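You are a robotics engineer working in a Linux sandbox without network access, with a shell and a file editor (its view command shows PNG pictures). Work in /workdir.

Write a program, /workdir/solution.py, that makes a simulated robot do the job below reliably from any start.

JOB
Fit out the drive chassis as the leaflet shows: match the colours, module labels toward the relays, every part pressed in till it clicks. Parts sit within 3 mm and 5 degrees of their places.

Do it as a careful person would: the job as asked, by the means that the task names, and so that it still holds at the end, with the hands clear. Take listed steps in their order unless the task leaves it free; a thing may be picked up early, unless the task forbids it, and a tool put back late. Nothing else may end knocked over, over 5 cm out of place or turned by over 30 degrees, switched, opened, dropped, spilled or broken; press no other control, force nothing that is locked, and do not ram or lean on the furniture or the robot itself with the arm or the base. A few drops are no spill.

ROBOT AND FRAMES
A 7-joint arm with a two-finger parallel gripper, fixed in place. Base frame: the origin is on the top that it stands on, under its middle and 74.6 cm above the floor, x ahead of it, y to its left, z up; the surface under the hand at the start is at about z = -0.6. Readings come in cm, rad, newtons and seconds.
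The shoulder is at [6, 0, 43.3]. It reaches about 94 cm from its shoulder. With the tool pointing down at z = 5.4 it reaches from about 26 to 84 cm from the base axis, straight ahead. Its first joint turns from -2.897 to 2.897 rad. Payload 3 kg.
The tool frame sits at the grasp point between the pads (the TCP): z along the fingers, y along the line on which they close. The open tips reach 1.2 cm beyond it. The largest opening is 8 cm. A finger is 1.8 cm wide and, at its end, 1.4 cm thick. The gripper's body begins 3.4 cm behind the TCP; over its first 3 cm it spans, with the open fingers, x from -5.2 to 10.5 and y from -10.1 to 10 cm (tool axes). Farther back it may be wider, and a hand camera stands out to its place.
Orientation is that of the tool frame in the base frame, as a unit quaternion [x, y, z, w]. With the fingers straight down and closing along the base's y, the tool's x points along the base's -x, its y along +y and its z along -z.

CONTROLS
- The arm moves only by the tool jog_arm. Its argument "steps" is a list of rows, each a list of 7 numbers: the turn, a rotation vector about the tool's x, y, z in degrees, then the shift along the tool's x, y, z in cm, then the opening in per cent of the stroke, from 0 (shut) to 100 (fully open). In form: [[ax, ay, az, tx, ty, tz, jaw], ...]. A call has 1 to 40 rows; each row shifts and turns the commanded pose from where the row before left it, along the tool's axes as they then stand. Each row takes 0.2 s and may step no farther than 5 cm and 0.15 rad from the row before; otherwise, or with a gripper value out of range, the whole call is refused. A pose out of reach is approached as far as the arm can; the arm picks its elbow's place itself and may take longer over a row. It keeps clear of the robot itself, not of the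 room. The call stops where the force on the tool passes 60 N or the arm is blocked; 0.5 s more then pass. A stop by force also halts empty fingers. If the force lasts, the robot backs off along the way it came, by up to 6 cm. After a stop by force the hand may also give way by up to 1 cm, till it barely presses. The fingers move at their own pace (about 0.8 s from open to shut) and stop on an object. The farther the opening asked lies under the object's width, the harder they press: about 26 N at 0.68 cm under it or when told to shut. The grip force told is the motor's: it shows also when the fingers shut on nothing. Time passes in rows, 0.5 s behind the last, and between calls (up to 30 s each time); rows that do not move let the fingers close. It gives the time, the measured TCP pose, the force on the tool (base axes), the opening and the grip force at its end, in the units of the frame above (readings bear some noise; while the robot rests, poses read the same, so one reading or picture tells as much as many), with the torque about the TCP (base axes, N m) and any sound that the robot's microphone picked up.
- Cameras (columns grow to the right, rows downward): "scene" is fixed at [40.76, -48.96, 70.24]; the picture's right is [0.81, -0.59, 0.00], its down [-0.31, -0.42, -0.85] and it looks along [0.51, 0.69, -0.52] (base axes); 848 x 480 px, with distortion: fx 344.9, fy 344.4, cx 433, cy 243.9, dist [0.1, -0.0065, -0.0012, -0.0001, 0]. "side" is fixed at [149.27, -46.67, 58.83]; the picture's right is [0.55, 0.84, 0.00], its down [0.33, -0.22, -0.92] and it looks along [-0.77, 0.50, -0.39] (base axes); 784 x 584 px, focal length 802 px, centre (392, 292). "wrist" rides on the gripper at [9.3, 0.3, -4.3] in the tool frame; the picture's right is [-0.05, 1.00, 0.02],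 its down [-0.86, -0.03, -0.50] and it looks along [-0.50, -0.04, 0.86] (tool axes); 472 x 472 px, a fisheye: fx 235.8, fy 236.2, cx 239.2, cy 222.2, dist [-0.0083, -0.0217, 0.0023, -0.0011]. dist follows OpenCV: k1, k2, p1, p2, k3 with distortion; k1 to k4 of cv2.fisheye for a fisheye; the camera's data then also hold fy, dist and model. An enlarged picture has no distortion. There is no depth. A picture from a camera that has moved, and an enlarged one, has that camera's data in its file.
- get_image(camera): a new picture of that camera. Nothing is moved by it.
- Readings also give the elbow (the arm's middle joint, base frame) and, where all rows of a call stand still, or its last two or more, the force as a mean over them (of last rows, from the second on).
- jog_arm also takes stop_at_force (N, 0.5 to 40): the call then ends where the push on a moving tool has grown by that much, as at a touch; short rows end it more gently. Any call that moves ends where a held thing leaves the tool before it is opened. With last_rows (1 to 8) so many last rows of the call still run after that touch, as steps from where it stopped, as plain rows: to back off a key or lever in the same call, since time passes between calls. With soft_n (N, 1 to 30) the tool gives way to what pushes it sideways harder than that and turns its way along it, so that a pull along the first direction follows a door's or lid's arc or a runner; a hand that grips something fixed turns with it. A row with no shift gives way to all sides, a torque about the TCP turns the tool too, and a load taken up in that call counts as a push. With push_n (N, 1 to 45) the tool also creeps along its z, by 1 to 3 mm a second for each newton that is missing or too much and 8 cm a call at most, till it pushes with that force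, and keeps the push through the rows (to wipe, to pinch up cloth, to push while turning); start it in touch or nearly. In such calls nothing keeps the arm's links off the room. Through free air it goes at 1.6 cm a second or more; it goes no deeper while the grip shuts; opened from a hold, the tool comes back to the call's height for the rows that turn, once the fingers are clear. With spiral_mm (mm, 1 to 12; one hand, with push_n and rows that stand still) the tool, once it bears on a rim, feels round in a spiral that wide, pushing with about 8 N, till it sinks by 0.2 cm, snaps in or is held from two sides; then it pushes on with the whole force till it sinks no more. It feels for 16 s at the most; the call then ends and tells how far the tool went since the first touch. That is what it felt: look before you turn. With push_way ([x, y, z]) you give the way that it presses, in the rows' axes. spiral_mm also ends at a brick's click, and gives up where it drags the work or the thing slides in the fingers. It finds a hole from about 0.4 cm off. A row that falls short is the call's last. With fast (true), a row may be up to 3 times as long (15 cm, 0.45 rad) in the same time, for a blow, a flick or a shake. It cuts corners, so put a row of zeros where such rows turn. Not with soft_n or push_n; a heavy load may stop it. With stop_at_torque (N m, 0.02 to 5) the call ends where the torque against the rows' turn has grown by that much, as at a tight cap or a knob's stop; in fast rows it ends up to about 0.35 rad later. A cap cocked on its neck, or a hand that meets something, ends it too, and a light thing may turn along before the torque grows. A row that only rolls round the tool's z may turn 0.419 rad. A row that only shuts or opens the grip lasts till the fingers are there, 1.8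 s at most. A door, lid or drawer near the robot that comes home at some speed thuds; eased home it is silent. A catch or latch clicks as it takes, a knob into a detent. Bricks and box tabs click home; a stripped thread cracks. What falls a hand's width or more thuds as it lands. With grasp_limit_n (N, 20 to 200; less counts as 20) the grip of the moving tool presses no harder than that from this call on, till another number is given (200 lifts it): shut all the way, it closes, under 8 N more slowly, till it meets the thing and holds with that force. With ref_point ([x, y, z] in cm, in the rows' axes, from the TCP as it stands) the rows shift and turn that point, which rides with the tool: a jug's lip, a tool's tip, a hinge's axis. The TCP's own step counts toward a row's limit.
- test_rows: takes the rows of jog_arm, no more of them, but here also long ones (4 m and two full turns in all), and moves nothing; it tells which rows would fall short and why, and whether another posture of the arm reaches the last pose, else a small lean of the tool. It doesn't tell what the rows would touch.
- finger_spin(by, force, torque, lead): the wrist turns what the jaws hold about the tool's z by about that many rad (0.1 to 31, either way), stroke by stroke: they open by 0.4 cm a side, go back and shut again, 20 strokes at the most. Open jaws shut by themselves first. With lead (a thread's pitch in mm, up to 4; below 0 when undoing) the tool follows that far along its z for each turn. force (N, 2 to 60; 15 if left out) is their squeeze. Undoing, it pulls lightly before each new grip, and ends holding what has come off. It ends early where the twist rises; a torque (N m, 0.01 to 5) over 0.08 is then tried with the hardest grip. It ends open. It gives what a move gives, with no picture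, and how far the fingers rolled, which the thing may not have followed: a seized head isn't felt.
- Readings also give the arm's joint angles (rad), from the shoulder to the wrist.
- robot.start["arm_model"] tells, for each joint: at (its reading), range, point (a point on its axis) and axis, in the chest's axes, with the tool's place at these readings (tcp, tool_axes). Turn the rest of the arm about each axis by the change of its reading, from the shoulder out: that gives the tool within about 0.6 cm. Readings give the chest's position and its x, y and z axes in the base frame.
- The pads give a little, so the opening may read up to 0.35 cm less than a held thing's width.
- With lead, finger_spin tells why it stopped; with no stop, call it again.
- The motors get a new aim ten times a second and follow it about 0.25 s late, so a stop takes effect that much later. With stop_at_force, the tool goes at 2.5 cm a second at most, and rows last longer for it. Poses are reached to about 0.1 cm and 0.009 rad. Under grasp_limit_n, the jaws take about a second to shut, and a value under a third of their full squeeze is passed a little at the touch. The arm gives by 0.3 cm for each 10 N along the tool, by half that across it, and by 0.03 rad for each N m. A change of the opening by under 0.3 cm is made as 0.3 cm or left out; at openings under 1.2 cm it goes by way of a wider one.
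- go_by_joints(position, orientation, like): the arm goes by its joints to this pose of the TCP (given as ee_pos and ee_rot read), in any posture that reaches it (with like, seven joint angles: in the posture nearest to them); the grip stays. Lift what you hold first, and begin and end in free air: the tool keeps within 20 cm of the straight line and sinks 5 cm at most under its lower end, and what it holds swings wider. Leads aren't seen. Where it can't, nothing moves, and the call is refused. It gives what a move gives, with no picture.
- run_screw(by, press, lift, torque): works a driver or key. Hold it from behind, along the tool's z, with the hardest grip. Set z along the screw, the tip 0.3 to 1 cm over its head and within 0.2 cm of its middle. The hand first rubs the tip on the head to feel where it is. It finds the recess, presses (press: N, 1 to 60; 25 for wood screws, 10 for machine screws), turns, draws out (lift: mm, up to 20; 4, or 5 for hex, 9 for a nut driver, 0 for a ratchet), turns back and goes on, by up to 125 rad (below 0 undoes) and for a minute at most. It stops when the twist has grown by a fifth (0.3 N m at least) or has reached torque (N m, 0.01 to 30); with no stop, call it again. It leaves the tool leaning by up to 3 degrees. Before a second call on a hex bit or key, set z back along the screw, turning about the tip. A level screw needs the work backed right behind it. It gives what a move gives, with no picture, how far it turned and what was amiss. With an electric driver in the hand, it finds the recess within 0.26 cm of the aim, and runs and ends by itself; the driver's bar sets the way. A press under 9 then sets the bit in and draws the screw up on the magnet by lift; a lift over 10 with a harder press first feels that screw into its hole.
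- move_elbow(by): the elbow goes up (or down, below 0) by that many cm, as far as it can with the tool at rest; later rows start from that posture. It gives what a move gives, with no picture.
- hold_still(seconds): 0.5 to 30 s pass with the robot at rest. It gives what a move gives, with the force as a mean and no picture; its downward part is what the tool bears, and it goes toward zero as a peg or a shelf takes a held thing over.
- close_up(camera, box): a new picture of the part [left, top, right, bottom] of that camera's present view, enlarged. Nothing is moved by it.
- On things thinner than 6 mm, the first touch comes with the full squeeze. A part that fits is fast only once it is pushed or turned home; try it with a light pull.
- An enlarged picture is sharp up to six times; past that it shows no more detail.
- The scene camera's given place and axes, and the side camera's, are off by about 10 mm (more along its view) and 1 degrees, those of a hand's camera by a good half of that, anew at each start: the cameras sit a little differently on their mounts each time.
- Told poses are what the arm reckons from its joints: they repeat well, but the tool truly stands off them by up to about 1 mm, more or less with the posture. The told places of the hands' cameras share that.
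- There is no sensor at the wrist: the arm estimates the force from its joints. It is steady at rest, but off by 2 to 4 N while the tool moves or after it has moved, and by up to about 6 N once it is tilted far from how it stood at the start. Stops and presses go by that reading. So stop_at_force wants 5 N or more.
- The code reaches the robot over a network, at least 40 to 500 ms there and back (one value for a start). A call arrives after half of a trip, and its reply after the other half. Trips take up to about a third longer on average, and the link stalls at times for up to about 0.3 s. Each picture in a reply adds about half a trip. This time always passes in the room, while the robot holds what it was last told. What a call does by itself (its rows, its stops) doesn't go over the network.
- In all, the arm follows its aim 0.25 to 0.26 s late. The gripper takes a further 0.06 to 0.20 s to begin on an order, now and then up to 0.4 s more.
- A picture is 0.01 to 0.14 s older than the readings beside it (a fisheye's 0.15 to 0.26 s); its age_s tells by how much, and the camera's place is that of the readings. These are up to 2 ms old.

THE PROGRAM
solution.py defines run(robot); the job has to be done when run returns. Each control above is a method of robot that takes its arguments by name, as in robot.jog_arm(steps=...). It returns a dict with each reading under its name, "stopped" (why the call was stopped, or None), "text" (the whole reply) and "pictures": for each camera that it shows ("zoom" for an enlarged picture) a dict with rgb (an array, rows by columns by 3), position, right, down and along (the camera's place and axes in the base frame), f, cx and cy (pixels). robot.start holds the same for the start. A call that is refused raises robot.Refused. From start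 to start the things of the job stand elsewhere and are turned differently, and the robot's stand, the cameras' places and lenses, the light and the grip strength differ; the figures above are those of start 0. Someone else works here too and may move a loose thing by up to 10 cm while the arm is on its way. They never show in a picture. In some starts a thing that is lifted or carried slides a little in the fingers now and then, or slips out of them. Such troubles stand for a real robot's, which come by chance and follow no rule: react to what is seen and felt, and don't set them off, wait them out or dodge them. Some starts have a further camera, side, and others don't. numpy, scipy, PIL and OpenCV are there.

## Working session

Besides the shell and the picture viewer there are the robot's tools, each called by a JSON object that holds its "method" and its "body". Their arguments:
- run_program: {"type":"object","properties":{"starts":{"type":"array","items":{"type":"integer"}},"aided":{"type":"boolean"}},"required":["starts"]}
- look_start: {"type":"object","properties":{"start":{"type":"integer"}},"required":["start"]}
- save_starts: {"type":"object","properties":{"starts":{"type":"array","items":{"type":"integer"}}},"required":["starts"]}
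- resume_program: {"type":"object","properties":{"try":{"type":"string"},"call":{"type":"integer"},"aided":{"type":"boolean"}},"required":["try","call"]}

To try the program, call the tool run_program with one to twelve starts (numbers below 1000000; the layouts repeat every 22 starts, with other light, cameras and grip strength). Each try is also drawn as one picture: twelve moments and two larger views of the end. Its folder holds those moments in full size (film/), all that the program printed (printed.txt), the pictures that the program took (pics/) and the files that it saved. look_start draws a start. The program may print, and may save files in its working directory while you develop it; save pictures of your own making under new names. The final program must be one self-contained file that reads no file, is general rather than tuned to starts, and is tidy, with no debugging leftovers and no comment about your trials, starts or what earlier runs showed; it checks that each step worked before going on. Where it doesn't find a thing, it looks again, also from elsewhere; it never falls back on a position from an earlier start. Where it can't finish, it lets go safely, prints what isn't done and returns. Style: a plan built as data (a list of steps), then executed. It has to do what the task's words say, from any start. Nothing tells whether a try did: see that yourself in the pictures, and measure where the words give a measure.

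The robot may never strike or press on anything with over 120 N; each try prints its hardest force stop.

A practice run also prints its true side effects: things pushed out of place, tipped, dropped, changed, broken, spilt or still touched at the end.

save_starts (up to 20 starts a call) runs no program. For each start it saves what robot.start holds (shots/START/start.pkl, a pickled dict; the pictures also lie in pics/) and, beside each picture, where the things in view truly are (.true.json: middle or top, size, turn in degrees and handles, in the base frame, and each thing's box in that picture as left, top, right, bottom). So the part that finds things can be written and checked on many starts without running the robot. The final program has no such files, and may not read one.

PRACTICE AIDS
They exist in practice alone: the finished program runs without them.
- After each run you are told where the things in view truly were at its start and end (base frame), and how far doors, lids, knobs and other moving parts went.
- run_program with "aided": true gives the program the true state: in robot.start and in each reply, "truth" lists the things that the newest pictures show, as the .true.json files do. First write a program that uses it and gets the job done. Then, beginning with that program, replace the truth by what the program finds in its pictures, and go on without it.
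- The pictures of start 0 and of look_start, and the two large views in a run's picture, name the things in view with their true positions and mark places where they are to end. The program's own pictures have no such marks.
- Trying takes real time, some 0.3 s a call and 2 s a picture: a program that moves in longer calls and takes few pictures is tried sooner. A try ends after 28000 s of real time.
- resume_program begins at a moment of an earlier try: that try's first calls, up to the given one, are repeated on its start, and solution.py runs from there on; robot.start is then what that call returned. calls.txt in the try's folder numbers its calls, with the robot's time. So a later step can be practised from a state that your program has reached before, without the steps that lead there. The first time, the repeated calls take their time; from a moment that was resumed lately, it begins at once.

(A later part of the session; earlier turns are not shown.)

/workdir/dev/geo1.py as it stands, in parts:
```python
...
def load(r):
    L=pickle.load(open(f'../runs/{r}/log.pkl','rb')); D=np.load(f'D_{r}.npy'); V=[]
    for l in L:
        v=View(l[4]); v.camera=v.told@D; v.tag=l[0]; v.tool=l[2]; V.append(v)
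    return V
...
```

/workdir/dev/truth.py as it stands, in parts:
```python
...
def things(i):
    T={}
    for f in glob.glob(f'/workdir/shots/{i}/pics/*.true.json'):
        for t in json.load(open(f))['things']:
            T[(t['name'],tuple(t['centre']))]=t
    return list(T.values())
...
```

```bash
cd /workdir/dev; cat src/10_geometry.py src/20_shapes.py
```

```text
"""Fits out the drive chassis: modules, terminal plugs, relays, fuses and the clock battery.

Everything is found with the wrist camera, by fitting box models to the edges in its pictures.
Lengths are in cm, poses are 4 x 4 matrices in the base frame.
"""
import itertools
from dataclasses import dataclass

import cv2
import numpy as np
from scipy.optimize import least_squares
from scipy.spatial.transform import Rotation

X, Y, Z = np.eye(3)
DEG = np.pi / 180


# ---------------------------------------------------------------- geometry

def unit(v):
    return v / (np.linalg.norm(v, axis=-1, keepdims=True) + 1e-12)


def dot(a, b):
    return np.einsum("...i,...i->...", a, b)


def turn(vector):
    return Rotation.from_rotvec(vector).as_matrix()


def turn_vector(matrix):
    return Rotation.from_matrix(matrix).as_rotvec()


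def pose(rotation=np.eye(3), at=(0, 0, 0)):
    batch = np.broadcast_shapes(np.shape(rotation)[:-2], np.shape(at)[:-1])
    T = np.zeros(batch + (4, 4))
    T[..., :3, :3], T[..., :3, 3], T[..., 3, 3] = rotation, at, 1
    return T


def inverse(T):
    return np.linalg.inv(T)


def shifted(T, by):
    return pose(at=by) @ T


def apply(T, points):
    return np.asarray(points) @ T[:3, :3].T + T[:3, 3]


def heading(angle):
    return np.array([np.cos(angle), np.sin(angle), 0.0])


def gap(A, B):
    """Distance and angle in degrees between two poses."""
    return (np.linalg.norm(A[:3, 3] - B[:3, 3]),
            np.linalg.norm(turn_vector(A[:3, :3].T @ B[:3, :3])) / DEG)


class Boxes:
    """A set of solid boxes, each with a pose and half sizes."""

    def __init__(self, poses=(), halves=()):
        self.poses = np.reshape(poses, (-1, 4, 4))
        self.halves = np.reshape(halves, (-1, 3))

    def __add__(self, other):
        return Boxes(np.r_[self.poses, other.poses], np.r_[self.halves, other.halves])

    def moved(self, T):
        return Boxes(T @ self.poses, self.halves)

    def grown(self, by):
        return Boxes(self.poses, np.maximum(self.halves + by, 0.01))

    def distances(self, points):
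        """Signed distance of each point from each box, as boxes by points."""
        local = (points[None] - self.poses[:, None, :3, 3]) @ self.poses[:, :3, :3]
        over = np.abs(local) - self.halves[:, None]
        outside = np.maximum(over, 0)
        return np.sqrt(dot(outside, outside)) + np.minimum(over.max(-1), 0)

    def near(self, point, radius):
        keep = self.distances(np.array([point]))[:, 0] < radius
        return Boxes(self.poses[keep], self.halves[keep])

    def clearance(self, poses, halves, enough=3.0):
        """How far other boxes stay from these, by their separating axes; at most enough."""
        batch = poses.shape[:-2]
        poses, halves = poses.reshape(-1, 4, 4), np.broadcast_to(halves, batch + (3,)).reshape(-1, 3)
        room = np.full(len(poses), enough)
        reach = dot(np.abs(poses[:, :3, :3]), halves[:, None]) + enough
        for T, half in zip(self.poses, self.halves):
            apart = poses[:, :3, 3] - T[:3, 3]
            close = np.flatnonzero((np.abs(apart) < reach + np.abs(T[:3, :3]) @ half).all(1) & (room > -0.5))
            if not len(close):
                continue
            R, t, size = T[:3, :3].T @ poses[close, :3, :3], apart[close] @ T[:3, :3], halves[close]
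            A, i, j = np.abs(R), [1, 2, 0], [2, 0, 1]
            own = np.abs(t) - half - dot(A, size[:, None])
            other = np.abs((t[:, None] @ R)[:, 0]) - size - half @ A
            crossed = (np.abs(t[:, j, None] * R[:, i] - t[:, i, None] * R[:, j])
                       - half[i, None] * A[:, j] - half[j, None] * A[:, i]
                       - size[:, None, i] * A[:, :, j] - size[:, None, j] * A[:, :, i])
            crossed = np.where(A < 0.995, crossed / np.sqrt(np.maximum(1 - A ** 2, 1e-3)), -np.inf)
            room[close] = np.minimum(room[close], np.c_[own, other, crossed.reshape(-1, 9)].max(1))
        return room.reshape(batch)

    def first_hit(self, eye, rays):
        """Where each ray first enters a box, in multiples of its length."""
        hit = np.full(len(rays), np.inf)
        ways = unit(rays)
        for T, half in zip(self.poses, self.halves):
            to_box = T[:3, 3] - eye
            slack = to_box @ to_box - half @ half
            aimed = np.flatnonzero(ways @ to_box > (np.sqrt(slack) if slack > 0 else -np.inf))
            if len(aimed):
                pace = 1 / (T[:3, :3].T @ rays[aimed].T + 1e-12)
                middle, spread = (to_box @ T[:3, :3])[:, None] * pace, half[:, None] * np.abs(pace)
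                enter, leave = (middle - spread).max(0), (middle + spread).min(0)
                hit[aimed] = np.minimum(hit[aimed], np.where((enter < leave) & (enter > 0), enter, np.inf))
        return hit


class Shape:
    """A rigid model: solids, points along its edges and painted points on its faces.

    Extents are given at full size, as (low, high) or as a width about zero.
    """

    def __init__(self, scale, spacing):
        self.scale, self.spacing = scale, spacing
        self.solids = Boxes()
        self.lines = []
        self.skin = np.zeros((0, 6))
        self.paint = np.zeros(0, "U8")

    def bounds(self, *extents):
        spans = [(-e / 2, e / 2) if np.isscalar(e) else sorted(e) for e in extents]
        return self.scale * np.array(spans, float).T

    def line(self, a, b, normal, other, bevel=0.0, outline_only=False):
        count = int(np.linalg.norm(b - a) / self.scale / self.spacing + 0.77) or 1
        for t in (np.arange(count) + 0.8) / (count + 0.6):
            self.lines.append([*(a + t * (b - a)), *unit(b - a), *normal, *other, bevel, outline_only])

    def solid(self, x, y, z):
        low, high = self.bounds(x, y, z)
        self.solids += Boxes(pose(at=(low + high) / 2), (high - low) / 2)
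        return (low + high) / 2, (high - low) / 2

    def coat(self, points, normals, paint):
        self.skin = np.r_[self.skin, np.c_[points, np.broadcast_to(normals, np.shape(points))]]
        self.paint = np.r_[self.paint, [paint] * len(points)]

    def box(self, x, y, z, paint="", bevel=0.0, joined=()):
        """A solid box. Faces whose normals are listed in joined have no edges of their own."""
        middle, half = self.solid(x, y, z)
        faces = [n for n in (X, -X, Y, -Y, Z, -Z) if not any(n @ j > 0.5 for j in joined)]
        for n, m in itertools.combinations(faces, 2):
            if n @ m == 0:
                corner, along = middle + (n + m) * half, np.cross(n, m) * (half - bevel)
                self.line(corner - along, corner + along, n, m, bevel)
        for n in faces if paint else ():
            counts = np.where(n, 1, np.ceil(half / self.spacing / 1.5)).astype(int)
            grid = np.array(list(itertools.product(*[(2 * np.arange(c) + 1) / c - 1 for c in counts])))
            self.coat(middle + (grid + n) * half, n, paint)

    def patch(self, x, y, z, normal=Z, paint=""):
        """A rectangle on a face: a label, or the mouth of a hole."""
        low, high = self.bounds(x, y, z)
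        middle, half = (low + high) / 2, (high - low) / 2
        for n in (X, -X, Y, -Y, Z, -Z):
            if n @ normal == 0:
                along = np.cross(n, normal) * half
                self.line(middle + n * half - along, middle + n * half + along, normal, normal)
        self.paint[(np.abs(self.skin[:, :3] - middle) < half + 0.05).all(1)] = paint

    def ring(self, x, y, z, radius, normal=Z, height=0.0, paint=""):
        """A circular edge; with a height, also the wall of the drum behind it."""
        for angle in np.arange(24) * 15 * DEG:
            out, along = heading(angle), heading(angle + np.pi / 2)
            at = self.scale * (np.array([x, y, z]) + radius * out)
            self.lines.append([*at, *along, *normal, *out, 0, False])
            if height:
                wall = -self.scale * height * normal
                self.line(at, at + wall, heading(angle - 7.5 * DEG), heading(angle + 7.5 * DEG), 0, True)
                self.coat(at + np.outer((0.15, 0.5, 0.85), wall), out, paint)

    def done(self):
        self.lines = np.array(self.lines)
        centres = self.solids.poses[:, :3, 3]
        self.low, self.high = (centres - self.solids.halves).min(0), (centres + self.solids.halves).max(0)
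        return self

    def edges_from(self, eye, chosen=slice(None)):
        """Edge points as seen from eye (in the shape's frame), their directions and weights."""
        lines = self.lines[chosen]
        at, along, n, m = lines[:, 0:3], lines[:, 3:6], lines[:, 6:9], lines[:, 9:12]
        bevel, outline_only = lines[:, 12], lines[:, 13] > 0
        sight = unit(eye - at)
        front, back = np.maximum(dot(n, sight), dot(m, sight)), np.minimum(dot(n, sight), dot(m, sight))
        across = unit(np.cross(along, sight))
        across *= np.sign(dot(across, n + m))[:, None]
        bulge = np.where((back < 0)[:, None], across, unit(n + m))
        facing = np.where(outline_only, front > 0, np.clip(front / 0.2, 0, 1))
        weight = facing * np.where(back < 0, 1, np.where(outline_only, 0, np.where(bevel > 0.02, 0.3, 1)))
        return at + bevel[:, None] * (bulge - n - m), along, weight


def span(middle, width):
    return middle - width / 2, middle + width / 2


def level(at):
    return at, at


# ---------------------------------------------------------------- the things of the job

BOARD_TOP, TRAY_TOP = 1.6, 2.0
MODULE_X, MODULE_Y = (-8.4, -2.8, 2.8, 8.4), 3.6
RELAY_X, FUSE_X, BATTERY_X, FRONT_Y = (-9.0, -4.8, -0.6), (3.2, 6.2), 9.6, -4.8
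PLUG_ON_MODULE = np.array([0, 1.3, 3.65])
MODULE_LABELS = [(x, -0.9, 3.4) for x in MODULE_X]
FUSE_LABELS = [(x, -7.3, 2.2) for x in FUSE_X]
LABELS = MODULE_LABELS + FUSE_LABELS + [(x, -7.3, 2.0) for x in RELAY_X] + [(BATTERY_X, -7.3, 2.4)]
FUSE_SLOTS = [(x, 7.0, 0.52, 2.53) for x in (-1.0, 3.5)]
TRAY_SLOTS = {
    "module tray": [(x, y, 1.12, 3.73) for x in (-4.2, 4.2) for y in (-5.4, 7.0)],
    "plug tray": [(x, y, 1.12, 2.53) for x, y in ((-6, -9), (0, -9), (6, -9), (0, -1.2))]
    + [(x, y, 1.52, 2.13) for x, y in ((-6, -1.2), (6, -1.2), (-6, 7))] + FUSE_SLOTS,
}
LEAFLET_FACE = pose(turn(X * 60 * DEG), (0, 0, 0.5))
ROBOT_STAND = Boxes(pose(at=[(-4, 0, 3), (3, 0, 30)]), [(19.5, 22.5, 7.5), (10, 12, 22)])


def chassis_shape(scale):
    shape = Shape(scale, 0.4)
    shape.solid(24, 17.6, (0, 1.4))
    shape.box(23, 16.6, (1.4, BOARD_TOP), joined=[-Z])
    for x, y, width in LABELS:
        shape.patch(span(x, width), span(y, 1.12), level(BOARD_TOP))
    for x in MODULE_X:
        shape.box(span(x, 2.2), span(MODULE_Y, 6.56), (BOARD_TOP, 2.6), joined=[-Z, Y, -Y])
        shape.patch(span(x, 1.26), span(MODULE_Y + 0.8, 3.84), level(2.6))
        for end in (-1, 1):
            lip, wall, back = MODULE_Y + end * np.array([2.6, 3.28, 3.6])
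            shape.box(span(x, 3.32), (wall, back), (BOARD_TOP, 4.55), joined=[-Z, Z, -end * Y])
            for side in (-1, 1):
                shape.box(span(x + side * 1.51, 0.3), (lip, wall), (BOARD_TOP, 4.55),
                          joined=[-Z, Z, end * Y, -side * X])
    sockets = [(x, 2.4, 3.0, 1.66, 2.26, 2.48) for x in RELAY_X] + [(x, 1.4, 3.4, 0.65, 2.65, 2.68) for x in FUSE_X]
    for x, width, length, hole_width, hole_length, top in sockets:
        shape.box(span(x, width), span(FRONT_Y, length), (BOARD_TOP, top), joined=[-Z])
        shape.patch(span(x, hole_width), span(FRONT_Y, hole_length), level(top))
    shape.solid(span(BATTERY_X, 2.2), span(FRONT_Y, 2.2), (BOARD_TOP, 2.72))
    for radius in (0.91, 1.23):
        shape.ring(BATTERY_X, FRONT_Y, 2.72, radius)
    return shape.done()


def tray_shape(scale, name):
    shape = Shape(scale, 0.4)
    shape.box(20, 26, (0, TRAY_TOP), joined=[-Z])
    for x, y, width, length in TRAY_SLOTS[name]:
        shape.patch(span(x, width), span(y, length), level(TRAY_TOP))
    return shape.done()


def leaflet_shape():
    shape = Shape(1.0, 1.0)
    corners = apply(LEAFLET_FACE, [(-21, 0, 0), (21, 0, 0), (21, 30, 0), (-21, 30, 0)])
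    for a, b in zip(corners, np.roll(corners, 1, 0)):
        shape.line(a, b, LEAFLET_FACE[:3, 2], LEAFLET_FACE[:3, 2])
    shape.solids = Boxes(LEAFLET_FACE @ pose(at=(0, 15, -0.3)), (21, 15.3, 0.3))
    shape.solid(42, (0, 19.3), (0, 0.4))
    for height in (5, 10, 15, 20):
        shape.solid(30, (0.6 * height, 19.3), (0, height))
    return shape.done()


def part_shape(scale, kind):
    """Parts stand with z up, their thin side along x and a module's label toward -y."""
    shape = Shape(scale, 0.3 if kind == "module" else 0.15)

    def foot(width, y, low, high, paint):
        shape.box(width, y, (low + 0.18, high), paint, joined=[Z])
        shape.box(width - 0.2, (y[0] + 0.1, y[1] - 0.1), (low, low + 0.18), paint, joined=[Z])

    if kind == "module":
        shape.box(2.6, 6.4, (-2.22, 2.2), "body", 0.13, joined=[Z])
        shape.box(2.6, (-3.2, -0.6), (2.2, 3.1), "body", 0.13, joined=[-Z, Y])
        shape.box(2.6, (-0.6, 3.2), (2.2, 3.1), "body", joined=[-Z, -Y])
        foot(1.0, (-1.0, 2.6), -3.1, -2.22, "metal")
        shape.patch(1.26, span(1.3, 2.66), level(3.1), paint="mixed")
        shape.patch(2.1, (-2.7, -1.3), level(3.1), paint="mixed")
        shape.patch(2.1, level(-3.2), (1.05, 2.45), -Y, "mixed")
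        for side, vent in itertools.product((-1, 1), range(-3, 4)):
            shape.patch(level(side * 1.31), span(0.6 * vent - 0.07, 0.22), (-1.0, 1.2), side * X, "mixed")
    elif kind == "plug":
        shape.box(1.6, 3.2, (-0.55, 1.35), "body", 0.12)
        foot(1.0, (-1.2, 1.2), -1.35, -0.55, "black")
    elif kind == "relay":
        shape.box(2.1, 2.7, (-0.7, 2.08), "body", 0.13, joined=[-Z])
        shape.box(2.2, 2.8, (-1.3, -0.7), "black", 0.1)
        foot(1.4, (-1.0, 1.0), -2.1, -1.3, "metal")
        shape.patch(0.82, 0.82, level(2.11), paint="mixed")
    elif kind == "fuse":
        shape.box(0.9, 2.9, (-0.6, 1.2), "body", 0.1, joined=[Z])
        shape.box(1.2, 3.0, (1.2, 1.6), "body", 0.1)
        foot(0.4, (-1.2, 1.2), -1.6, -0.6, "metal")
    else:
        shape.solid(1.3, 1.3, (-1.6, 1.7))
        shape.ring(0, 0, 1.54, 0.84, Z, 3.08, "body")
        shape.ring(0, 0, -1.54, 0.84, -Z)
        shape.ring(0, 0, 1.7, 0.28)
        for end in (Z, -Z):
            shape.coat(scale * (1.6 * end + 0.45 * np.array([X, -X, Y, -Y])), end, "metal")
    return shape.done()


def hand_boxes(opening):
    """Fingertips, the fingers' shanks, the body, then what stands out of it; in the tool frame."""
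    hand, inner = Shape(1.0, 1.0), opening / 2
    for x, y, z in ((1.8, (0, 1.4), (-0.7, 1.2)), (1.9, (0.7, 2.0), (-1.5, -0.7)), (2.1, (1.1, 2.6), (-3.4, -1.5))):
        for side in (-1, 1):
            hand.solid(x, side * (inner + np.array(y)), z)
    hand.solid(4.2, 20.2, (-5.5, -3.4))
    hand.solid(5.8, 20.2, (-12.5, -5.5))
    hand.solid((-5.25, -2.9), 3.1, (-8.0, -4.4))
    hand.solid(8.8, 8.8, (-27, -10.5))
    hand.solid((0, 9), (-9, 0), (-16, -11))
    camera = Boxes([pose(turn(Y * -34 * DEG), (9.25, 0, -6.4)), pose(turn(Y * -25 * DEG), (5.7, 0, -8.1))],
                   [(1.2, 1.25, 1.2), (3.3, 0.6, 0.6)])
    return hand.solids + camera
```

```bash
cd /workdir/dev; cat src/30_view.py src/40_arm.py x3.py build.py S.py
```

```text
# ---------------------------------------------------------------- pictures and edge fitting

class View:
    """A wrist picture with its lens and the camera's pose."""

    def __init__(self, picture):
        self.rgb = np.ascontiguousarray(picture["rgb"])
        self.size = np.array(self.rgb.shape[1::-1])
        self.focal = np.array([picture["f"], picture.get("fy", picture["f"])])
        self.centre = np.array([picture["cx"], picture["cy"]]) - 0.5
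        self.fisheye = picture["dist"] if picture.get("model") == "fisheye" else None
        axes = np.column_stack([picture["right"], picture["down"], picture["along"]])
        self.told = pose(Rotation.from_matrix(axes).as_matrix(), picture["position"])
        self.camera = self.told
        self.hand = Boxes()

    @property
    def eye(self):
        return self.camera[:3, 3]

    def bent(self, angle):
        return angle * np.polyval([*self.fisheye[::-1], 1], angle ** 2)

    def project(self, points):
        c = (points - self.eye) @ self.camera[:3, :3]
        if self.fisheye is None:
            factor = 1 / np.maximum(c[..., 2], 1e-3)
        else:
            radius = np.hypot(c[..., 0], c[..., 1]) + 1e-9
            factor = self.bent(np.minimum(np.arctan2(radius, c[..., 2]), 1.3)) / radius
        return c[..., :2] * factor[..., None] * self.focal + self.centre

    def rays(self, pixels):
        flat = (pixels - self.centre) / self.focal
        if self.fisheye is not None:
            radius, angles = np.linalg.norm(flat, axis=-1, keepdims=True) + 1e-9, np.linspace(0, 1.3, 99)
            flat = flat * np.tan(np.interp(radius, self.bent(angles), angles)) / radius
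        return unit(flat @ self.camera[:3, :2].T + self.camera[:3, 2])

    def shows(self, pixels, margin=1.0):
        off = pixels - self.size / 2 + 0.5
        if self.fisheye is not None:
            return np.linalg.norm(off, axis=-1) < 0.47 * self.size.min() - margin
        return (np.abs(off) < self.size / 2 - margin).all(-1)

    def resolution(self, point):
        """Pixels to the centimetre at that point."""
        return self.focal[0] / np.linalg.norm(point - self.eye)


def sample(image, pixels):
    """The image's values at these pixels, interpolated."""
    flat = pixels.reshape(-1, 2)
    grid = np.zeros((len(flat) // 1024 + 1, 1024, 2), np.float32)
    grid.reshape(-1, 2)[:len(flat)] = flat
    values = cv2.remap(image, grid, None, cv2.INTER_LINEAR, borderMode=cv2.BORDER_REPLICATE)
    return values.reshape((-1,) + image.shape[2:])[:len(flat)].reshape(pixels.shape[:-1] + image.shape[2:])


@dataclass
class EdgeMatch:
    """Model edge points paired with the planes of sight through the picture's edges."""
    view: View
    index: np.ndarray
    points: np.ndarray
    planes: np.ndarray
    weight: np.ndarray
    strength: np.ndarray

    def misfit(self, T):
        return dot(apply(T, self.points) - self.view.eye, self.planes)


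def match_edges(shape, T, view, screens, reach):
    """Searches across each visible edge of the shape, up to reach cm, for an edge in the picture."""
    points, along, weight = shape.edges_from(apply(inverse(T), view.eye))
    world = apply(T, points)
    pixels = view.project(world)
    tangents = view.project(apply(T, points + 0.05 * along)) - pixels
    resolution = view.resolution(T[:3, 3])
    width = int(np.clip(reach * resolution, 2, 40)) + 2
    index = np.flatnonzero((weight > 0) & view.shows(pixels, width / 2 + 1)
                           & (np.linalg.norm(tangents, axis=1) > 0.015 * resolution))
    screens = screens + view.hand + shape.solids.grown(-0.06).moved(T)
    index = index[screens.first_hit(view.eye, world[index] - view.eye) > 1]
    pixels, tangents = pixels[index], unit(tangents[index])
    normals = tangents[:, ::-1] * (1, -1)

    steps = np.arange(-width - 1, width + 2)
    probes = pixels[:, None] + steps[:, None] * normals[:, None]
    image = view.rgb.astype(np.float32)
    profile = sum(sample(image, probes + t * tangents[:, None]) for t in (-3, -1, 1, 3)) / 4
    slope = np.linalg.norm(profile[:, 2:] - profile[:, :-2], axis=2)
    left, mid, right = slope[:, :-2], slope[:, 1:-1], slope[:, 2:]
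    merit = np.sqrt(mid) * (mid >= left) * (mid > right) * np.exp(-(steps[2:-2] / width) ** 2)
    best = merit.argmax(1)
    left, mid, right = (a[np.arange(len(best)), best] for a in (left, mid, right))
    offset = steps[2:-2][best] + np.clip(0.5 * (right - left) / (2 * mid - left - right + 1e-6), -0.5, 0.5)
    found = pixels + offset[:, None] * normals
    planes = unit(np.cross(view.rays(found - tangents), view.rays(found + tangents)))
    strength = np.clip((mid - 5) / 15, 0, 1) * (merit.max(1, initial=0) > 0)
    return EdgeMatch(view, index, points[index], planes, weight[index], strength)


def robust(misfit, tolerance):
    return 1 / (1 + (misfit / tolerance) ** 2) ** 2


def nudged(T, step):
    """The pose turned about its own origin by step[:3] and shifted by step[3:6]."""
    return pose(turn(step[:3]) @ T[:3, :3], T[:3, 3] + step[3:6])


FREE = np.array([1, 1, 1, 0.3, 0.3, 0.3])
LEVEL = np.array([1e7, 1e7, 1, 0.3, 0.3, 0.3])


def fit_pose(shape, T, views, screens, reaches=(0.4, 0.25, 0.15, 0.1, 0.07), stiffness=FREE):
    """Moves the shape onto the pictures' edges. Gives its pose and the share of its edges that agree."""
    first, matches = T, []
    for reach in reaches:
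        matches = [match_edges(shape, T, view, screens, reach) for view in views]
        points, planes = (np.concatenate([getattr(m, key) for m in matches]) for key in ("points", "planes"))
        trust = np.concatenate([m.weight * m.strength for m in matches])
        for _ in range(3):
            misfit = np.concatenate([m.misfit(T) for m in matches])
            J = np.c_[np.cross(points @ T[:3, :3].T, planes), planes]
            weighted = J.T * trust * robust(misfit, 0.7 * reach)
            drift = np.r_[turn_vector(T[:3, :3] @ first[:3, :3].T), T[:3, 3] - first[:3, 3]]
            T = nudged(T, -np.linalg.solve(weighted @ J + np.diag(stiffness), weighted @ misfit + stiffness * drift))
    agree = sum((m.weight * m.strength)[np.abs(m.misfit(T)) < 0.8 * reaches[-1]].sum() for m in matches)
    return T, agree / (sum(m.weight.sum() for m in matches) + 3)


# ---------------------------------------------------------------- the arm

class Setback(Exception):
    """A step didn't go as planned; the scene has to be looked at again."""


class Kinematics:
    """Forward and inverse kinematics, for many postures at a time."""

    def __init__(self, start):
        model = start["arm_model"]
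        chest = pose(np.array(start["chest axes"]).T, start["chest position"])
        self.zero = np.array(model["at"])
        self.low, self.high = np.array(model["range"]).T
        self.points = apply(chest, model["point"])
        self.axes = unit(np.array(model["axis"]) @ chest[:3, :3].T)
        self.tool = chest @ pose(np.array(model["tool_axes"]).T, model["tcp"])
        self.shoulder = self.points[1]

    def forward(self, q):
        """Tool poses, and a point on each joint's axis and its direction."""
        T, points, axes = pose(at=np.zeros((len(q), 3))), [], []
        for point, axis, angle in zip(self.points, self.axes, (q - self.zero).T):
            points.append(T[:, :3, :3] @ point + T[:, :3, 3])
            axes.append(T[:, :3, :3] @ axis)
            K, angle = np.cross(np.eye(3), axis), angle[:, None, None]
            R = np.eye(3) + np.sin(angle) * K + (1 - np.cos(angle)) * (K @ K)
            T = T @ pose(R, point - R @ point)
        return T @ self.tool, np.stack(points, 1), np.stack(axes, 1)

    def jacobian(self, q):
        T, points, axes = self.forward(q)
        return T, np.concatenate([np.cross(axes, T[:, None, :3, 3] - points) / 30, axes], 2).transpose(0, 2, 1)

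    def crowding(self, q):
        """How far each joint is into the last 0.6 rad of its range, with a sign."""
        return np.maximum(q - self.high + 0.6, 0) + np.minimum(q - self.low - 0.6, 0)

    def solve(self, targets, q, easing=14):
        """Postures for the targets, from the seeds q, and which of them reach."""
        q = np.array(np.broadcast_to(q, (len(targets), 7)))
        low, high = self.low + 0.1, self.high - 0.1
        low[3] = 0.62
        for step in range(easing + 10):
            T, J = self.jacobian(q)
            error = np.c_[(targets[:, :3, 3] - T[:, :3, 3]) / 30,
                          turn_vector(targets[:, :3, :3] @ T[:, :3, :3].transpose(0, 2, 1))]
            ease = -(q * (0, 0, 0.35, 0, 0.08, 0, 0) + self.crowding(q))[..., None] * (step < easing)
            Jt = J.transpose(0, 2, 1)
            damping = np.eye(6) * (3e-3 if step < easing else 5e-4)
            change = (Jt @ np.linalg.solve(J @ Jt + damping, error[..., None] - J @ ease) + ease)[..., 0]
            q = np.clip(q + change / np.maximum(1, np.abs(change).max(1, keepdims=True) / 0.6), low, high)
        return q, np.linalg.norm(error, axis=1) < 3e-3

    def strain(self, q):
        """A cost for postures that are twisted, near a joint's end or nearly singular."""
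        weakest = np.linalg.svd(self.jacobian(q)[1], compute_uv=False)[:, -1]
        return (0.6 * np.abs(q[:, 2]) + 0.3 * np.abs(q[:, 4]) + 5 * (self.crowding(q) ** 2).sum(1)
                + 8 * np.maximum(0.22 - weakest, 0))

    def seeds(self, targets):
        """Six postures to start from for each target."""
        way = targets[:, :3, 3] - 15 * targets[:, :3, 2] - self.shoulder
        wrists = [(0, 0.4), (0, -2.2), (1.3, -0.8), (1.3, -2.8), (-1.3, 1.2), (-1.3, -1.2)]
        q = np.array([[(0, 0.5, 0, 2.0, roll, 0.8, spin) for roll, spin in wrists]] * len(targets))
        q[:, :, 0] = np.arctan2(way[:, 1], way[:, 0])[:, None]
        return q

    def link_room(self, q, obstacles):
        """How far the elbow, forearm and wrist stay from the obstacles."""
        _, points, axes = self.forward(q)
        elbow, wrist, along, across = points[:, 3], points[:, 5], axes[:, 4], axes[:, 5]
        balls = [(elbow, 9.0), (wrist, 5.5), (wrist + 7.5 * across, 6.0), (wrist + 8 * across - 8 * along, 4.5),
                 (wrist + 5 * across - 16 * along, 5.0), (wrist - 23 * along, 6.5), (wrist - 32 * along, 7.0)]
        return np.min([obstacles.distances(at).min(0) - radius for at, radius in balls], axis=0)

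    def postures(self, targets, obstacles, near=None):
        """The easiest posture for each target and its cost, infinite where there is none."""
        seeds = self.seeds(targets)
        count = seeds.shape[1]
        q, reached = self.solve(np.repeat(targets, count, 0), seeds.reshape(-1, 7))
        cost = self.strain(q) + (0 if near is None else 0.05 * np.abs(q - near).sum(1))
        cost = np.where(reached & (self.link_room(q, obstacles) > 1.0), cost, np.inf).reshape(-1, count)
        return q.reshape(-1, count, 7)[np.arange(len(cost)), cost.argmin(1)], cost.min(1)


def room_for(boxes, tools, obstacles, enough=3.0):
    """The clearance of each box that rides on the tool, for each of the tool's poses."""
    return obstacles.clearance(tools[..., None, :, :] @ boxes.poses, boxes.halves, enough)


class Arm:
    """Moves the robot and takes its wrist pictures."""

    STROKE = 8.0

    def __init__(self, robot):
        self.robot = robot
        self.model = Kinematics(robot.start)
        self.opening = self.STROKE
        self.load = Boxes()
        self.clicks = 0
        self.read(robot.start)
        self.aim = self.tool
        self.lens = View(robot.start["pictures"]["wrist"])
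        self.told_mount = inverse(self.tool) @ self.lens.told
        self.mount_error = np.eye(4)

    @property
    def mount(self):
        return self.told_mount @ self.mount_error

    def read(self, reply):
        self.tool = pose(Rotation.from_quat(reply["ee_rot"]).as_matrix(), reply["ee_pos"])
        self.joints = np.array(reply["joint angles"])
        self.width = reply["grip_width"]
        self.force = np.array(reply["force"])

    def command(self, name, goal, **arguments):
        """Sends a moving call. Gives why it was stopped, if it was."""
        try:
            reply = getattr(self.robot, name)(**arguments)
        except self.robot.Refused as refusal:
            raise Setback(f"a move was refused: {refusal}") from None
        self.read(reply)
        self.clicks += "click" in reply["text"]
        self.aim = self.tool if reply["stopped"] or goal is None else goal
        return reply["stopped"]

    def jog(self, goal, pace=1.5, **options):
        """A straight move of the commanded pose, at pace cm a row."""
        spin, way = turn_vector(self.aim[:3, :3].T @ goal[:3, :3]), goal[:3, 3] - self.aim[:3, 3]
        count = min(40, int(max(np.linalg.norm(way) / pace, np.linalg.norm(spin) / 0.1)) + 1)
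        rows = [[*(spin / count / DEG), *(way / count @ self.aim[:3, :3] @ turn(spin * i / count)),
                 100 * self.opening / self.STROKE] for i in range(count)]
        return self.command("jog_arm", goal, steps=np.array(rows).tolist(), **options)

    def grip(self, opening):
        self.opening = float(np.clip(opening, 0, self.STROKE))
        self.jog(self.aim)

    def settle(self):
        self.command("hold_still", self.aim, seconds=0.5)

    def route(self, goal, q, obstacles):
        """Postures that lead to q clear of the obstacles, or None."""
        riders = hand_boxes(max(self.width, self.opening)) + self.load

        def room(postures):
            tools = self.model.forward(postures)[0]
            return np.minimum(room_for(riders, tools, obstacles).min(1), self.model.link_room(postures, obstacles))

        ends = np.array([self.joints, q])
        at_ends = room(ends)

        def clear(a, b):
            postures = np.linspace(a, b, int(np.abs(a - b).max() / 0.025) + 2)
            from_ends = np.abs(postures[:, None] - ends).max(2)
            return (room(postures) > np.minimum(1.5, (at_ends - 0.15 + 2 * from_ends).min(1))).all()

        def raised(T, posture, height, outward):
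            away = unit((T[:3, 3] - self.model.shoulder) * (1, 1, 0))
            found, reached = self.model.solve(shifted(T, Z * max(0, height - T[2, 3]) + outward * away)[None], posture, 3)
            return found[0] if reached[0] else posture

        if clear(*ends):
            return [q]
        top = max(self.tool[2, 3], goal[2, 3])
        for rise, outward in ((2, 0), (6, 0), (11, 0), (11, 8), (18, 5), (26, 5), (36, 5), (36, -6)):
            first, last = raised(self.tool, self.joints, top + rise, outward), raised(goal, q, top + rise, outward)
            middle = (first + last) / 2
            middle = raised(self.model.forward(middle[None])[0][0], middle, top + rise, outward)
            for stops in ([last], [first], [first, last], [first, middle, last]):
                if all(clear(a, b) for a, b in zip([self.joints] + stops, stops + [q])):
                    return stops + [q]
        return None

    def travel(self, goal, obstacles, q=None):
        """Goes by the joints to the goal. Tells whether there was a way."""
        if q is None:
            found, cost = self.model.postures(goal[None], obstacles, self.joints)
            if np.isinf(cost[0]) or room_for(hand_boxes(self.width) + self.load, goal, obstacles).min() < 1.0:
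                return False
            q = found[0]
        stops = self.route(goal, q, obstacles)
        for posture in stops or ():
            T = goal if posture is q else self.model.forward(posture[None])[0][0]
            why = self.command("go_by_joints", T, position=T[:3, 3].tolist(), like=posture.tolist(),
                               orientation=Rotation.from_matrix(T[:3, :3]).as_quat().tolist())
            if why:
                raise Setback(why)
        return stops is not None

    def develop(self, picture):
        view = View(picture)
        view.camera = view.told @ self.mount_error
        hand = hand_boxes(self.width).moved(self.tool)
        view.hand = Boxes(hand.poses[:7], hand.halves[:7]).grown(0.1)
        return view

    def wide_view(self):
        return self.develop(self.robot.get_image(camera="wrist")["pictures"]["wrist"])

    def close_view(self, point, radius):
        """An enlarged picture of what lies within the radius of the point."""
        lens = self.lens
        lens.camera = self.tool @ self.mount
        half = max(30, lens.focal[0] * np.arctan2(radius, np.linalg.norm(point - lens.eye)))
        half = min(half, 0.55 * lens.focal[0])
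        off = lens.project(point) - lens.centre
        while np.linalg.norm(np.abs(off) + half) > 0.92 * lens.focal[0]:
            off *= 0.95
        box = np.clip([lens.centre + off - half, lens.centre + off + half], 0, lens.size)
        reply = self.robot.close_up(camera="wrist", box=[int(v) for v in box.ravel()])
        return self.develop(reply["pictures"]["zoom"])

    def facing_down(self, point, yaw=0.0, pitch=0.0, roll=0.0):
        """Tool axes over the point; at zero degrees the camera is on the robot's side."""
        inward = turn(Z * yaw * DEG) @ unit((self.model.shoulder - point) * (1, 1, 0))
        return np.column_stack([inward, np.cross(inward, Z), -Z]) @ turn(X * roll * DEG) @ turn(Y * pitch * DEG)

    def with_camera_at(self, eye, axes):
        return pose(axes, eye - axes @ self.mount[:3, 3])


import pickle
def run(robot):
    arm=Arm(robot); out=[]
    low=ROBOT_STAND+Boxes(pose(at=(0,0,-5)),(200,200,5))
    rise=max(0,42-arm.tool[2,3]); arm.jog(shifted(arm.aim,Z*rise),4)
    unknown=ROBOT_STAND+Boxes(pose(at=(0,0,0)),(200,200,29))
    for az,yaw,pitch,r in [(-10,0,25,46),(22,0,25,46),(54,0,25,46),(86,0,25,46),(74,180,34,58),(44,180,34,58),(14,180,34,58),(-16,180,34,58)]:
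        foot=arm.model.shoulder*(1,1,0); eye=foot+r*heading(az*DEG)+Z*52
        ok=arm.travel(arm.with_camera_at(eye,arm.facing_down(eye,yaw,pitch)),unknown)
        if not ok: print('no way',az,yaw); continue
        arm.settle()
        for v in [arm.wide_view()]+[arm.close_view(foot+d*heading(az*DEG),rad) for d,rad in ((40,20),(70,25))]:
            out.append(dict(v.__dict__,hand=None,tool=arm.tool,width=arm.width))
    pickle.dump(out,open('survey.pkl','wb'))
import glob,sys
def source(): return ''.join(open(f).read() for f in sorted(glob.glob('/workdir/dev/src/*.py'))).rstrip()+'\n'
if __name__=='__main__':
    s=source(); open('/workdir/dev/sol.py','w').write(s)
    for extra in sys.argv[1:]: s+='\n\n'+open('/workdir/dev/'+extra).read()
    open('/workdir/solution.py','w').write(s)
import build
open('/workdir/dev/sol.py','w').write(build.source())
from sol import *
import sol, pickle, time, glob, sys
from mont import montage
np.set_printoptions(precision=3,suppress=True,linewidth=200)
def draw(view,items,screens=Boxes(),up=1,col=(255,0,255)):
    im=cv2.resize(view.rgb[...,::-1].copy(),None,fx=up,fy=up,interpolation=cv2.INTER_CUBIC)
    for shape,T in items:
        m=match_edges(shape,T,view,screens,0.05)
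        for u in (view.project(apply(T,m.points))+.5)*up-.5: cv2.circle(im,(int(u[0]*16),int(u[1]*16)),14,col,-1,cv2.LINE_AA,4)
    return im
```

View /workdir/start0/pics/000_scene.png

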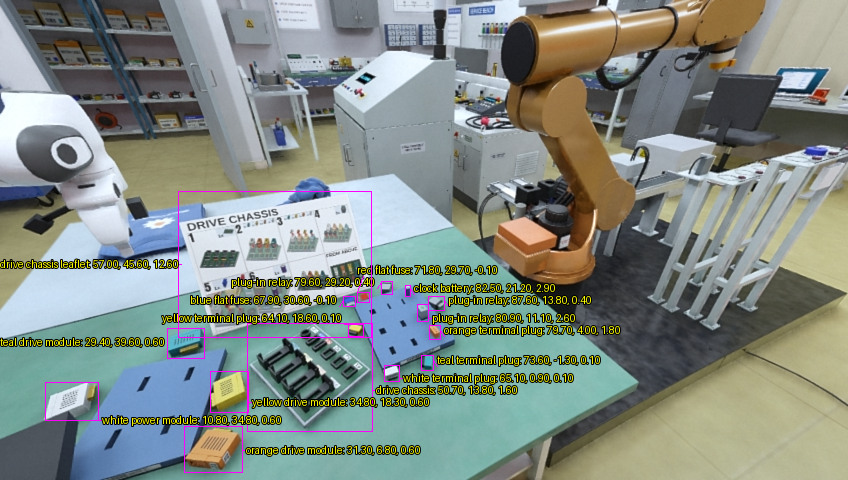

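View /workdir/start0/pics/000_side.png

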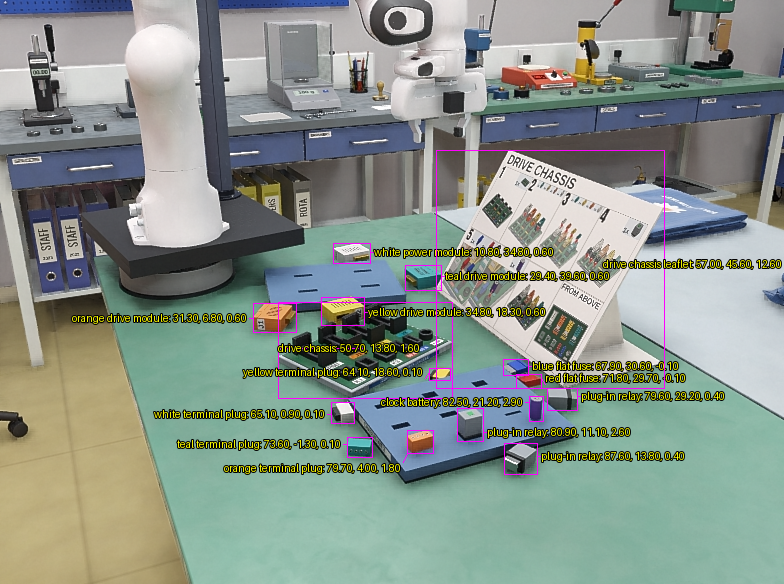

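```bash
cd /workdir/dev; cat ba.py truth.py mont.py; python3 -c "
import json;d=json.load(open('/workdir/shots/1/pics/000_scene.true.json')) if False else None
import glob;print(glob.glob('/workdir/shots/1/**',recursive=True))
from truth import *
for t in things(1).items() if isinstance(things(1),dict) else things(1): print(t)
"
```

```text
# offline feature bundle adjustment of the camera mount, and rectified pictures
import pickle, sys
from x_base import *
from scipy.optimize import least_squares
def cam(p):
    R=np.c_[p['right'],p['down'],p['along']]; u,_,v=np.linalg.svd(R); return pose(u@v,p['position'])
def calib(L):
    Z=[l[4] for l in L if l[0] in('ch','chq','wide','leafz') ]
    sift=cv2.SIFT_create(); F=[sift.detectAndCompute(cv2.cvtColor(p['rgb'],cv2.COLOR_RGB2GRAY),None) for p in Z]
    C=np.array([cam(p) for p in Z]); I=[];J=[];A=[];B=[]
    def ray(p,pt): return [(pt[0]-.25+.5-p['cx'])/p['f'],(pt[1]-.25+.5-p['cy'])/p['f'],1]
    bf=cv2.BFMatcher()
    for i in range(len(Z)):
        for j in range(i):
            if np.linalg.norm(C[i,:3,3]-C[j,:3,3])<4 or F[i][1] is None or F[j][1] is None or len(F[j][1])<2: continue
            for m,n in bf.knnMatch(F[i][1],F[j][1],k=2):
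                if m.distance<.7*n.distance: I.append(i);J.append(j);A.append(ray(Z[i],F[i][0][m.queryIdx].pt));B.append(ray(Z[j],F[j][0][m.trainIdx].pt))
    I,J,A,B=map(np.array,(I,J,A,B))
    def res(x,k):
        D=C@pose(rv(x[:3]),x[3:6]); a=np.einsum('nij,nj->ni',D[I[k],:3,:3],A[k]); b=np.einsum('nij,nj->ni',D[J[k],:3,:3],B[k])
        n=np.cross(a,b); return np.sum(n*(D[I[k],:3,3]-D[J[k],:3,3]),1)/np.linalg.norm(n,axis=1)
    x=np.zeros(6); al=np.arange(len(I))
    for th in (2,.8,.3,.15):
        k=al[abs(res(x,al))<th]; x=least_squares(res,x,args=(k,),loss='cauchy',f_scale=th/5).x
    print(len(k),np.degrees(x[:3]),x[3:],np.median(abs(res(x,k))))
    return pose(rv(x[:3]),x[3:6])
def fixed(p,D):
    C=cam(p)@D; return dict(p,position=C[:3,3],right=C[:3,0],down=C[:3,1],along=C[:3,2])
def ortho(p,F,ext,ppc,grid=1):
    xs=np.arange(ext[0],ext[1],1/ppc); ys=np.arange(ext[3],ext[2],-1/ppc); X_,Y_=np.meshgrid(xs,ys)
    P=np.c_[X_.ravel(),Y_.ravel(),0*X_.ravel()]@F[:3,:3].T+F[:3,3]; uv=(project(p,P)-.5).reshape(*X_.shape,2).astype('f4')
    im=cv2.remap(p['rgb'][...,::-1].copy(),uv,None,cv2.INTER_CUBIC); o=im.copy()
    for g in np.arange(np.ceil(ext[0]/grid)*grid,ext[1],grid):
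        u=int(round((g-ext[0])*ppc)); cv2.line(o,(u,0),(u,9999),(255,0,255)); cv2.putText(im,'%g'%g,(u+1,12),0,.4,(0,255,255));cv2.putText(o,'%g'%g,(u+1,12),0,.4,(0,255,255))
    for g in np.arange(np.ceil(ext[2]/grid)*grid,ext[3],grid):
        v=int(round((ext[3]-g)*ppc)); cv2.line(o,(0,v),(9999,v),(255,0,255)); cv2.putText(im,'%g'%g,(0,v-2),0,.4,(0,255,255));cv2.putText(o,'%g'%g,(0,v-2),0,.4,(0,255,255))
    return cv2.addWeighted(im,.7,o,.3,0)
if __name__=='__main__':
    for r in ('007_start1','007_start5'):
        L=pickle.load(open(f'../runs/{r}/log.pkl','rb')); D=calib(L); np.save(f'D_{r}.npy',D)
    s=23.8/24
    F=pose(rv([0,0,np.radians(22)])*s,[57.1,26.4,-.6+1.4])
    cv2.imwrite('../pics/m1.png',ortho(fixed(L[4][4],D),F,(-13,13,-10,10),55))
import json, glob, pickle, numpy as np
def things(i):
    T={}
    for f in glob.glob(f'/workdir/shots/{i}/pics/*.true.json'):
        for t in json.load(open(f))['things']:
            T[(t['name'],tuple(t['centre']))]=t
    return list(T.values())
def start(i): return pickle.load(open(f'/workdir/shots/{i}/start.pkl','rb'))
import sys, cv2, numpy as np
def montage(files, out, cols=3, w=640, labels=None):
    ims=[]
    for k,f in enumerate(files):
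        im=cv2.imread(f) if isinstance(f,str) else f
        h=int(im.shape[0]*w/im.shape[1])
        im=cv2.resize(im,(w,h),interpolation=cv2.INTER_AREA if w<im.shape[1] else cv2.INTER_CUBIC)
        lab=labels[k] if labels else (f[-32:] if isinstance(f,str) else str(k))
        cv2.putText(im,lab,(4,14),cv2.FONT_HERSHEY_SIMPLEX,0.45,(0,0,0),3); cv2.putText(im,lab,(4,14),cv2.FONT_HERSHEY_SIMPLEX,0.45,(0,255,255),1)
        ims.append(im)
    H=max(i.shape[0] for i in ims)
    rows=(len(ims)+cols-1)//cols
    M=np.zeros((rows*H,cols*w,3),np.uint8)
    for k,im in enumerate(ims):
        M[(k//cols)*H:(k//cols)*H+im.shape[0],(k%cols)*w:(k%cols+1)*w]=im
    cv2.imwrite(out,M)
if __name__=='__main__':
    montage(sys.argv[4:],sys.argv[1],int(sys.argv[2]),int(sys.argv[3]))
['/workdir/shots/1/', '/workdir/shots/1/start.pkl', '/workdir/shots/1/pics', '/workdir/shots/1/pics/000_wrist.true.json', '/workdir/shots/1/pics/000_scene.png', '/workdir/shots/1/pics/000_side.true.json', '/workdir/shots/1/pics/000_wrist.json', '/workdir/shots/1/pics/000_scene.json', '/workdir/shots/1/pics/000_scene.true.json', '/workdir/shots/1/pics/000_wrist.png', '/workdir/shots/1/pics/000_side.json', '/workdir/shots/1/pics/000_side.png']
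{'name': 'drive chassis', 'centre': [56.5, 22.2, 1.7], 'size': [22.9, 16.8, 4.4], 'yaw': 154.0, 'tilt': 0, 'foot_top_z': [-0.5, 3.9], 'box': [363, 203, 466, 292]}
{'name': 'white power module', 'centre': [44.0, -13.1, 0.7], 'size': [2.5, 6.1, 5.9], 'yaw': 133.0, 'tilt': 90, 'foot_top_z': [-0.5, 2.0], 'box': [503, 180, 530, 198]}
{'name': 'orange drive module', 'centre': [70.2, 4.9, 2.4], 'size': [2.5, 6.1, 5.9], 'yaw': -80.0, 'tilt': 0, 'foot_top_z': [-0.5, 5.4], 'box': [397, 172, 420, 195]}
{'name': 'yellow drive module', 'centre': [67.0, -11.2, 3.5], 'size': [2.5, 6.1, 5.9], 'yaw': 101.0, 'tilt': 0, 'foot_top_z': [0.5, 6.5], 'box': [437, 148, 458, 170]}
{'name': 'teal drive module', 'centre': [42.6, -4.1, 0.7], 'size': [2.5, 6.1, 5.9], 'yaw': 119.0, 'tilt': 90, 'foot_top_z': [-0.5, 2.0], 'box': [494, 197, 522, 218]}
{'name': 'white terminal plug', 'centre': [63.0, 52.1, 0.2], 'size': [1.5, 3.1, 2.6], 'yaw': -141.0, 'tilt': 90, 'foot_top_z': [-0.5, 1.0], 'box': [285, 313, 303, 332]}
{'name': 'orange terminal plug', 'centre': [55.4, 54.0, 1.9], 'size': [1.5, 3.1, 2.6], 'yaw': 99.0, 'tilt': 0, 'foot_top_z': [0.6, 3.2], 'box': [299, 335, 322, 354]}
{'name': 'yellow terminal plug', 'centre': [49.8, 46.8, 1.9], 'size': [1.5, 3.1, 2.6], 'yaw': -77.0, 'tilt': 0, 'foot_top_z': [0.6, 3.2], 'box': [352, 321, 372, 337]}
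{'name': 'teal terminal plug', 'centre': [65.2, 45.0, 0.2], 'size': [1.5, 3.1, 2.6], 'yaw': 129.0, 'tilt': 90, 'foot_top_z': [-0.5, 1.0], 'box': [307, 284, 325, 299]}
{'name': 'plug-in relay', 'centre': [51.1, 41.2, 2.6], 'size': [2.1, 2.7, 4.0], 'yaw': -77.0, 'tilt': 0, 'foot_top_z': [0.6, 4.6], 'box': [367, 293, 386, 313]}
{'name': 'plug-in relay', 'centre': [48.4, 52.4, 2.6], 'size': [2.1, 2.7, 4.0], 'yaw': -77.0, 'tilt': 0, 'foot_top_z': [0.6, 4.6], 'box': [333, 345, 356, 368]}
{'name': 'plug-in relay', 'centre': [37.7, 32.7, 0.5], 'size': [2.1, 2.7, 4.0], 'yaw': 178.0, 'tilt': 91, 'foot_top_z': [-0.6, 1.6], 'box': [445, 301, 467, 322]}
{'name': 'red flat fuse', 'centre': [33.2, 55.6, -0.1], 'size': [1.1, 2.9, 3.1], 'yaw': -63.0, 'tilt': 85, 'foot_top_z': [-0.7, 0.6], 'box': [393, 424, 414, 450]}
{'name': 'blue flat fuse', 'centre': [42.1, 44.0, 2.0], 'size': [1.1, 2.9, 3.1], 'yaw': -77.0, 'tilt': 0, 'foot_top_z': [0.4, 3.5], 'box': [395, 330, 412, 345]}
{'name': 'clock battery', 'centre': [38.0, 53.1, 3.0], 'size': [1.6, 1.6, 3.2], 'yaw': -34.0, 'tilt': 0, 'foot_top_z': [1.4, 4.6], 'box': [382, 387, 395, 404]}
{'name': 'drive chassis leaflet', 'centre': [25.5, 16.3, 12.7], 'size': [42.0, 19.3, 26.5], 'yaw': 105.0, 'tilt': 0, 'foot_top_z': [-0.5, 26.0], 'box': [476, 132, 638, 401]}
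```

{"method": "run_program", "body": {"starts": [110,111], "aided": true}}

```text
start 110: the program ran to its end; ended at 49 s after 41 calls; force stops 0; side effects: none; picture: runs/008_start110/film.png
truly, at the start (base frame, cm): drive chassis middle [50.7, 13.8, 1.6], turned 103.0 degrees; white power module middle [11.8, 35.5, 0.6], turned -37.0 degrees; orange drive module middle [31.2, 6.9, 0.6], turned 35.0 degrees; yellow drive module middle [34.9, 18.3, 0.6], turned 174.0 degrees; teal drive module middle [30.1, 39.3, 0.6], turned -101.0 degrees; white terminal plug middle [65.1, 0.9, 0.1], turned -105.0 degrees; orange terminal plug middle [79.7, 3.9, 1.8], turned -7.0 degrees; yellow terminal plug middle [64.1, 18.5, 0.1], turned -146.0 degrees; teal terminal plug middle [73.6, -1.4, 0.1], turned 140.0 degrees; plug-in relay middle [87.6, 13.8, 0.4], turned 105.0 degrees; plug-in relay middle [80.9, 11.1, 2.6], turned 171.0 degrees; plug-in relay middle [79.6, 29.2, 0.4], turned -130.0 degrees; red flat fuse middle [71.8, 29.7, -0.1], turned 170.0 degrees; blue flat fuse middle [67.9, 30.6, -0.1], turned -97.0 degrees; clock battery middle [82.5, 21.2, 2.9], turned -165.0 degrees; chassis module board middle [23.0, 23.0, 0.3], turned -21.0 degrees
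truly, at the end (base frame, cm): drive chassis middle [50.7, 13.8, 1.6], turned 103.0 degrees; white power module middle [11.8, 35.5, 0.6], turned -37.0 degrees; orange drive module middle [31.2, 6.9, 0.6], turned 35.0 degrees; yellow drive module middle [34.9, 18.3, 0.6], turned 174.0 degrees; teal drive module middle [30.1, 39.3, 0.6], turned -101.0 degrees; white terminal plug middle [65.1, 0.9, 0.1], turned -105.0 degrees; orange terminal plug middle [79.7, 3.9, 1.8], turned -7.0 degrees; yellow terminal plug middle [64.1, 18.5, 0.1], turned -146.0 degrees; teal terminal plug middle [73.6, -1.4, 0.1], turned 140.0 degrees; plug-in relay middle [87.6, 13.8, 0.4], turned 105.0 degrees; plug-in relay middle [80.9, 11.1, 2.6], turned 171.0 degrees; plug-in relay middle [79.6, 29.2, 0.4], turned -130.0 degrees; red flat fuse middle [71.8, 29.7, -0.1], turned 170.0 degrees; blue flat fuse middle [67.9, 30.6, -0.1], turned -97.0 degrees; clock battery middle [82.5, 21.2, 2.9], turned -165.0 degrees

start 111: the program ran to its end; ended at 37 s after 41 calls; force stops 0; side effects: none; picture: runs/008_start111/film.png
truly, at the start (base frame, cm): drive chassis middle [56.5, 22.2, 1.7], turned 154.0 degrees; white power module middle [43.8, -13.1, 0.7], turned 132.0 degrees; orange drive module middle [70.2, 4.9, 2.4], turned -80.0 degrees; yellow drive module middle [67.0, -11.2, 3.5], turned 101.0 degrees; teal drive module middle [42.0, -4.6, 0.7], turned 135.0 degrees; white terminal plug middle [63.0, 52.1, 0.2], turned -141.0 degrees; orange terminal plug middle [55.4, 54.0, 1.9], turned 99.0 degrees; yellow terminal plug middle [49.8, 46.8, 1.9], turned -77.0 degrees; teal terminal plug middle [65.2, 45.0, 0.2], turned 129.0 degrees; plug-in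 relay middle [51.1, 41.2, 2.6], turned -77.0 degrees; plug-in relay middle [48.4, 52.4, 2.6], turned -77.0 degrees; plug-in relay middle [37.7, 32.7, 0.5], turned 178.0 degrees; red flat fuse middle [33.0, 55.8, -0.1], turned -50.0 degrees; blue flat fuse middle [42.1, 44.0, 2.0], turned -77.0 degrees; clock battery middle [38.0, 53.1, 3.0], turned -34.0 degrees; drive chassis leaflet middle [25.5, 16.3, 12.7], turned 105.0 degrees
truly, at the end (base frame, cm): drive chassis middle [56.5, 22.2, 1.7], turned 154.0 degrees; white power module middle [43.8, -13.1, 0.7], turned 132.0 degrees; orange drive module middle [70.2, 4.9, 2.4], turned -80.0 degrees; yellow drive module middle [67.0, -11.2, 3.5], turned 101.0 degrees; teal drive module middle [42.0, -4.6, 0.7], turned 135.0 degrees; white terminal plug middle [63.0, 52.1, 0.2], turned -141.0 degrees; orange terminal plug middle [55.4, 54.0, 1.9], turned 99.0 degrees; yellow terminal plug middle [49.8, 46.8, 1.9], turned -77.0 degrees; teal terminal plug middle [65.2, 45.0, 0.2], turned 129.0 degrees; plug-in relay middle [51.1, 41.2, 2.6], turned -77.0 degrees; plug-in relay middle [48.4, 52.4, 2.6], turned -77.0 degrees; plug-in relay middle [37.7, 32.7, 0.5], turned 178.0 degrees; red flat fuse middle [33.0, 55.8, -0.1], turned -50.0 degrees; blue flat fuse middle [42.1, 44.0, 2.0], turned -77.0 degrees; clock battery middle [38.0, 53.1, 3.0], turned -34.0 degrees; chassis module board middle [60.4, -8.4, 0.4], turned 101.0 degrees
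```

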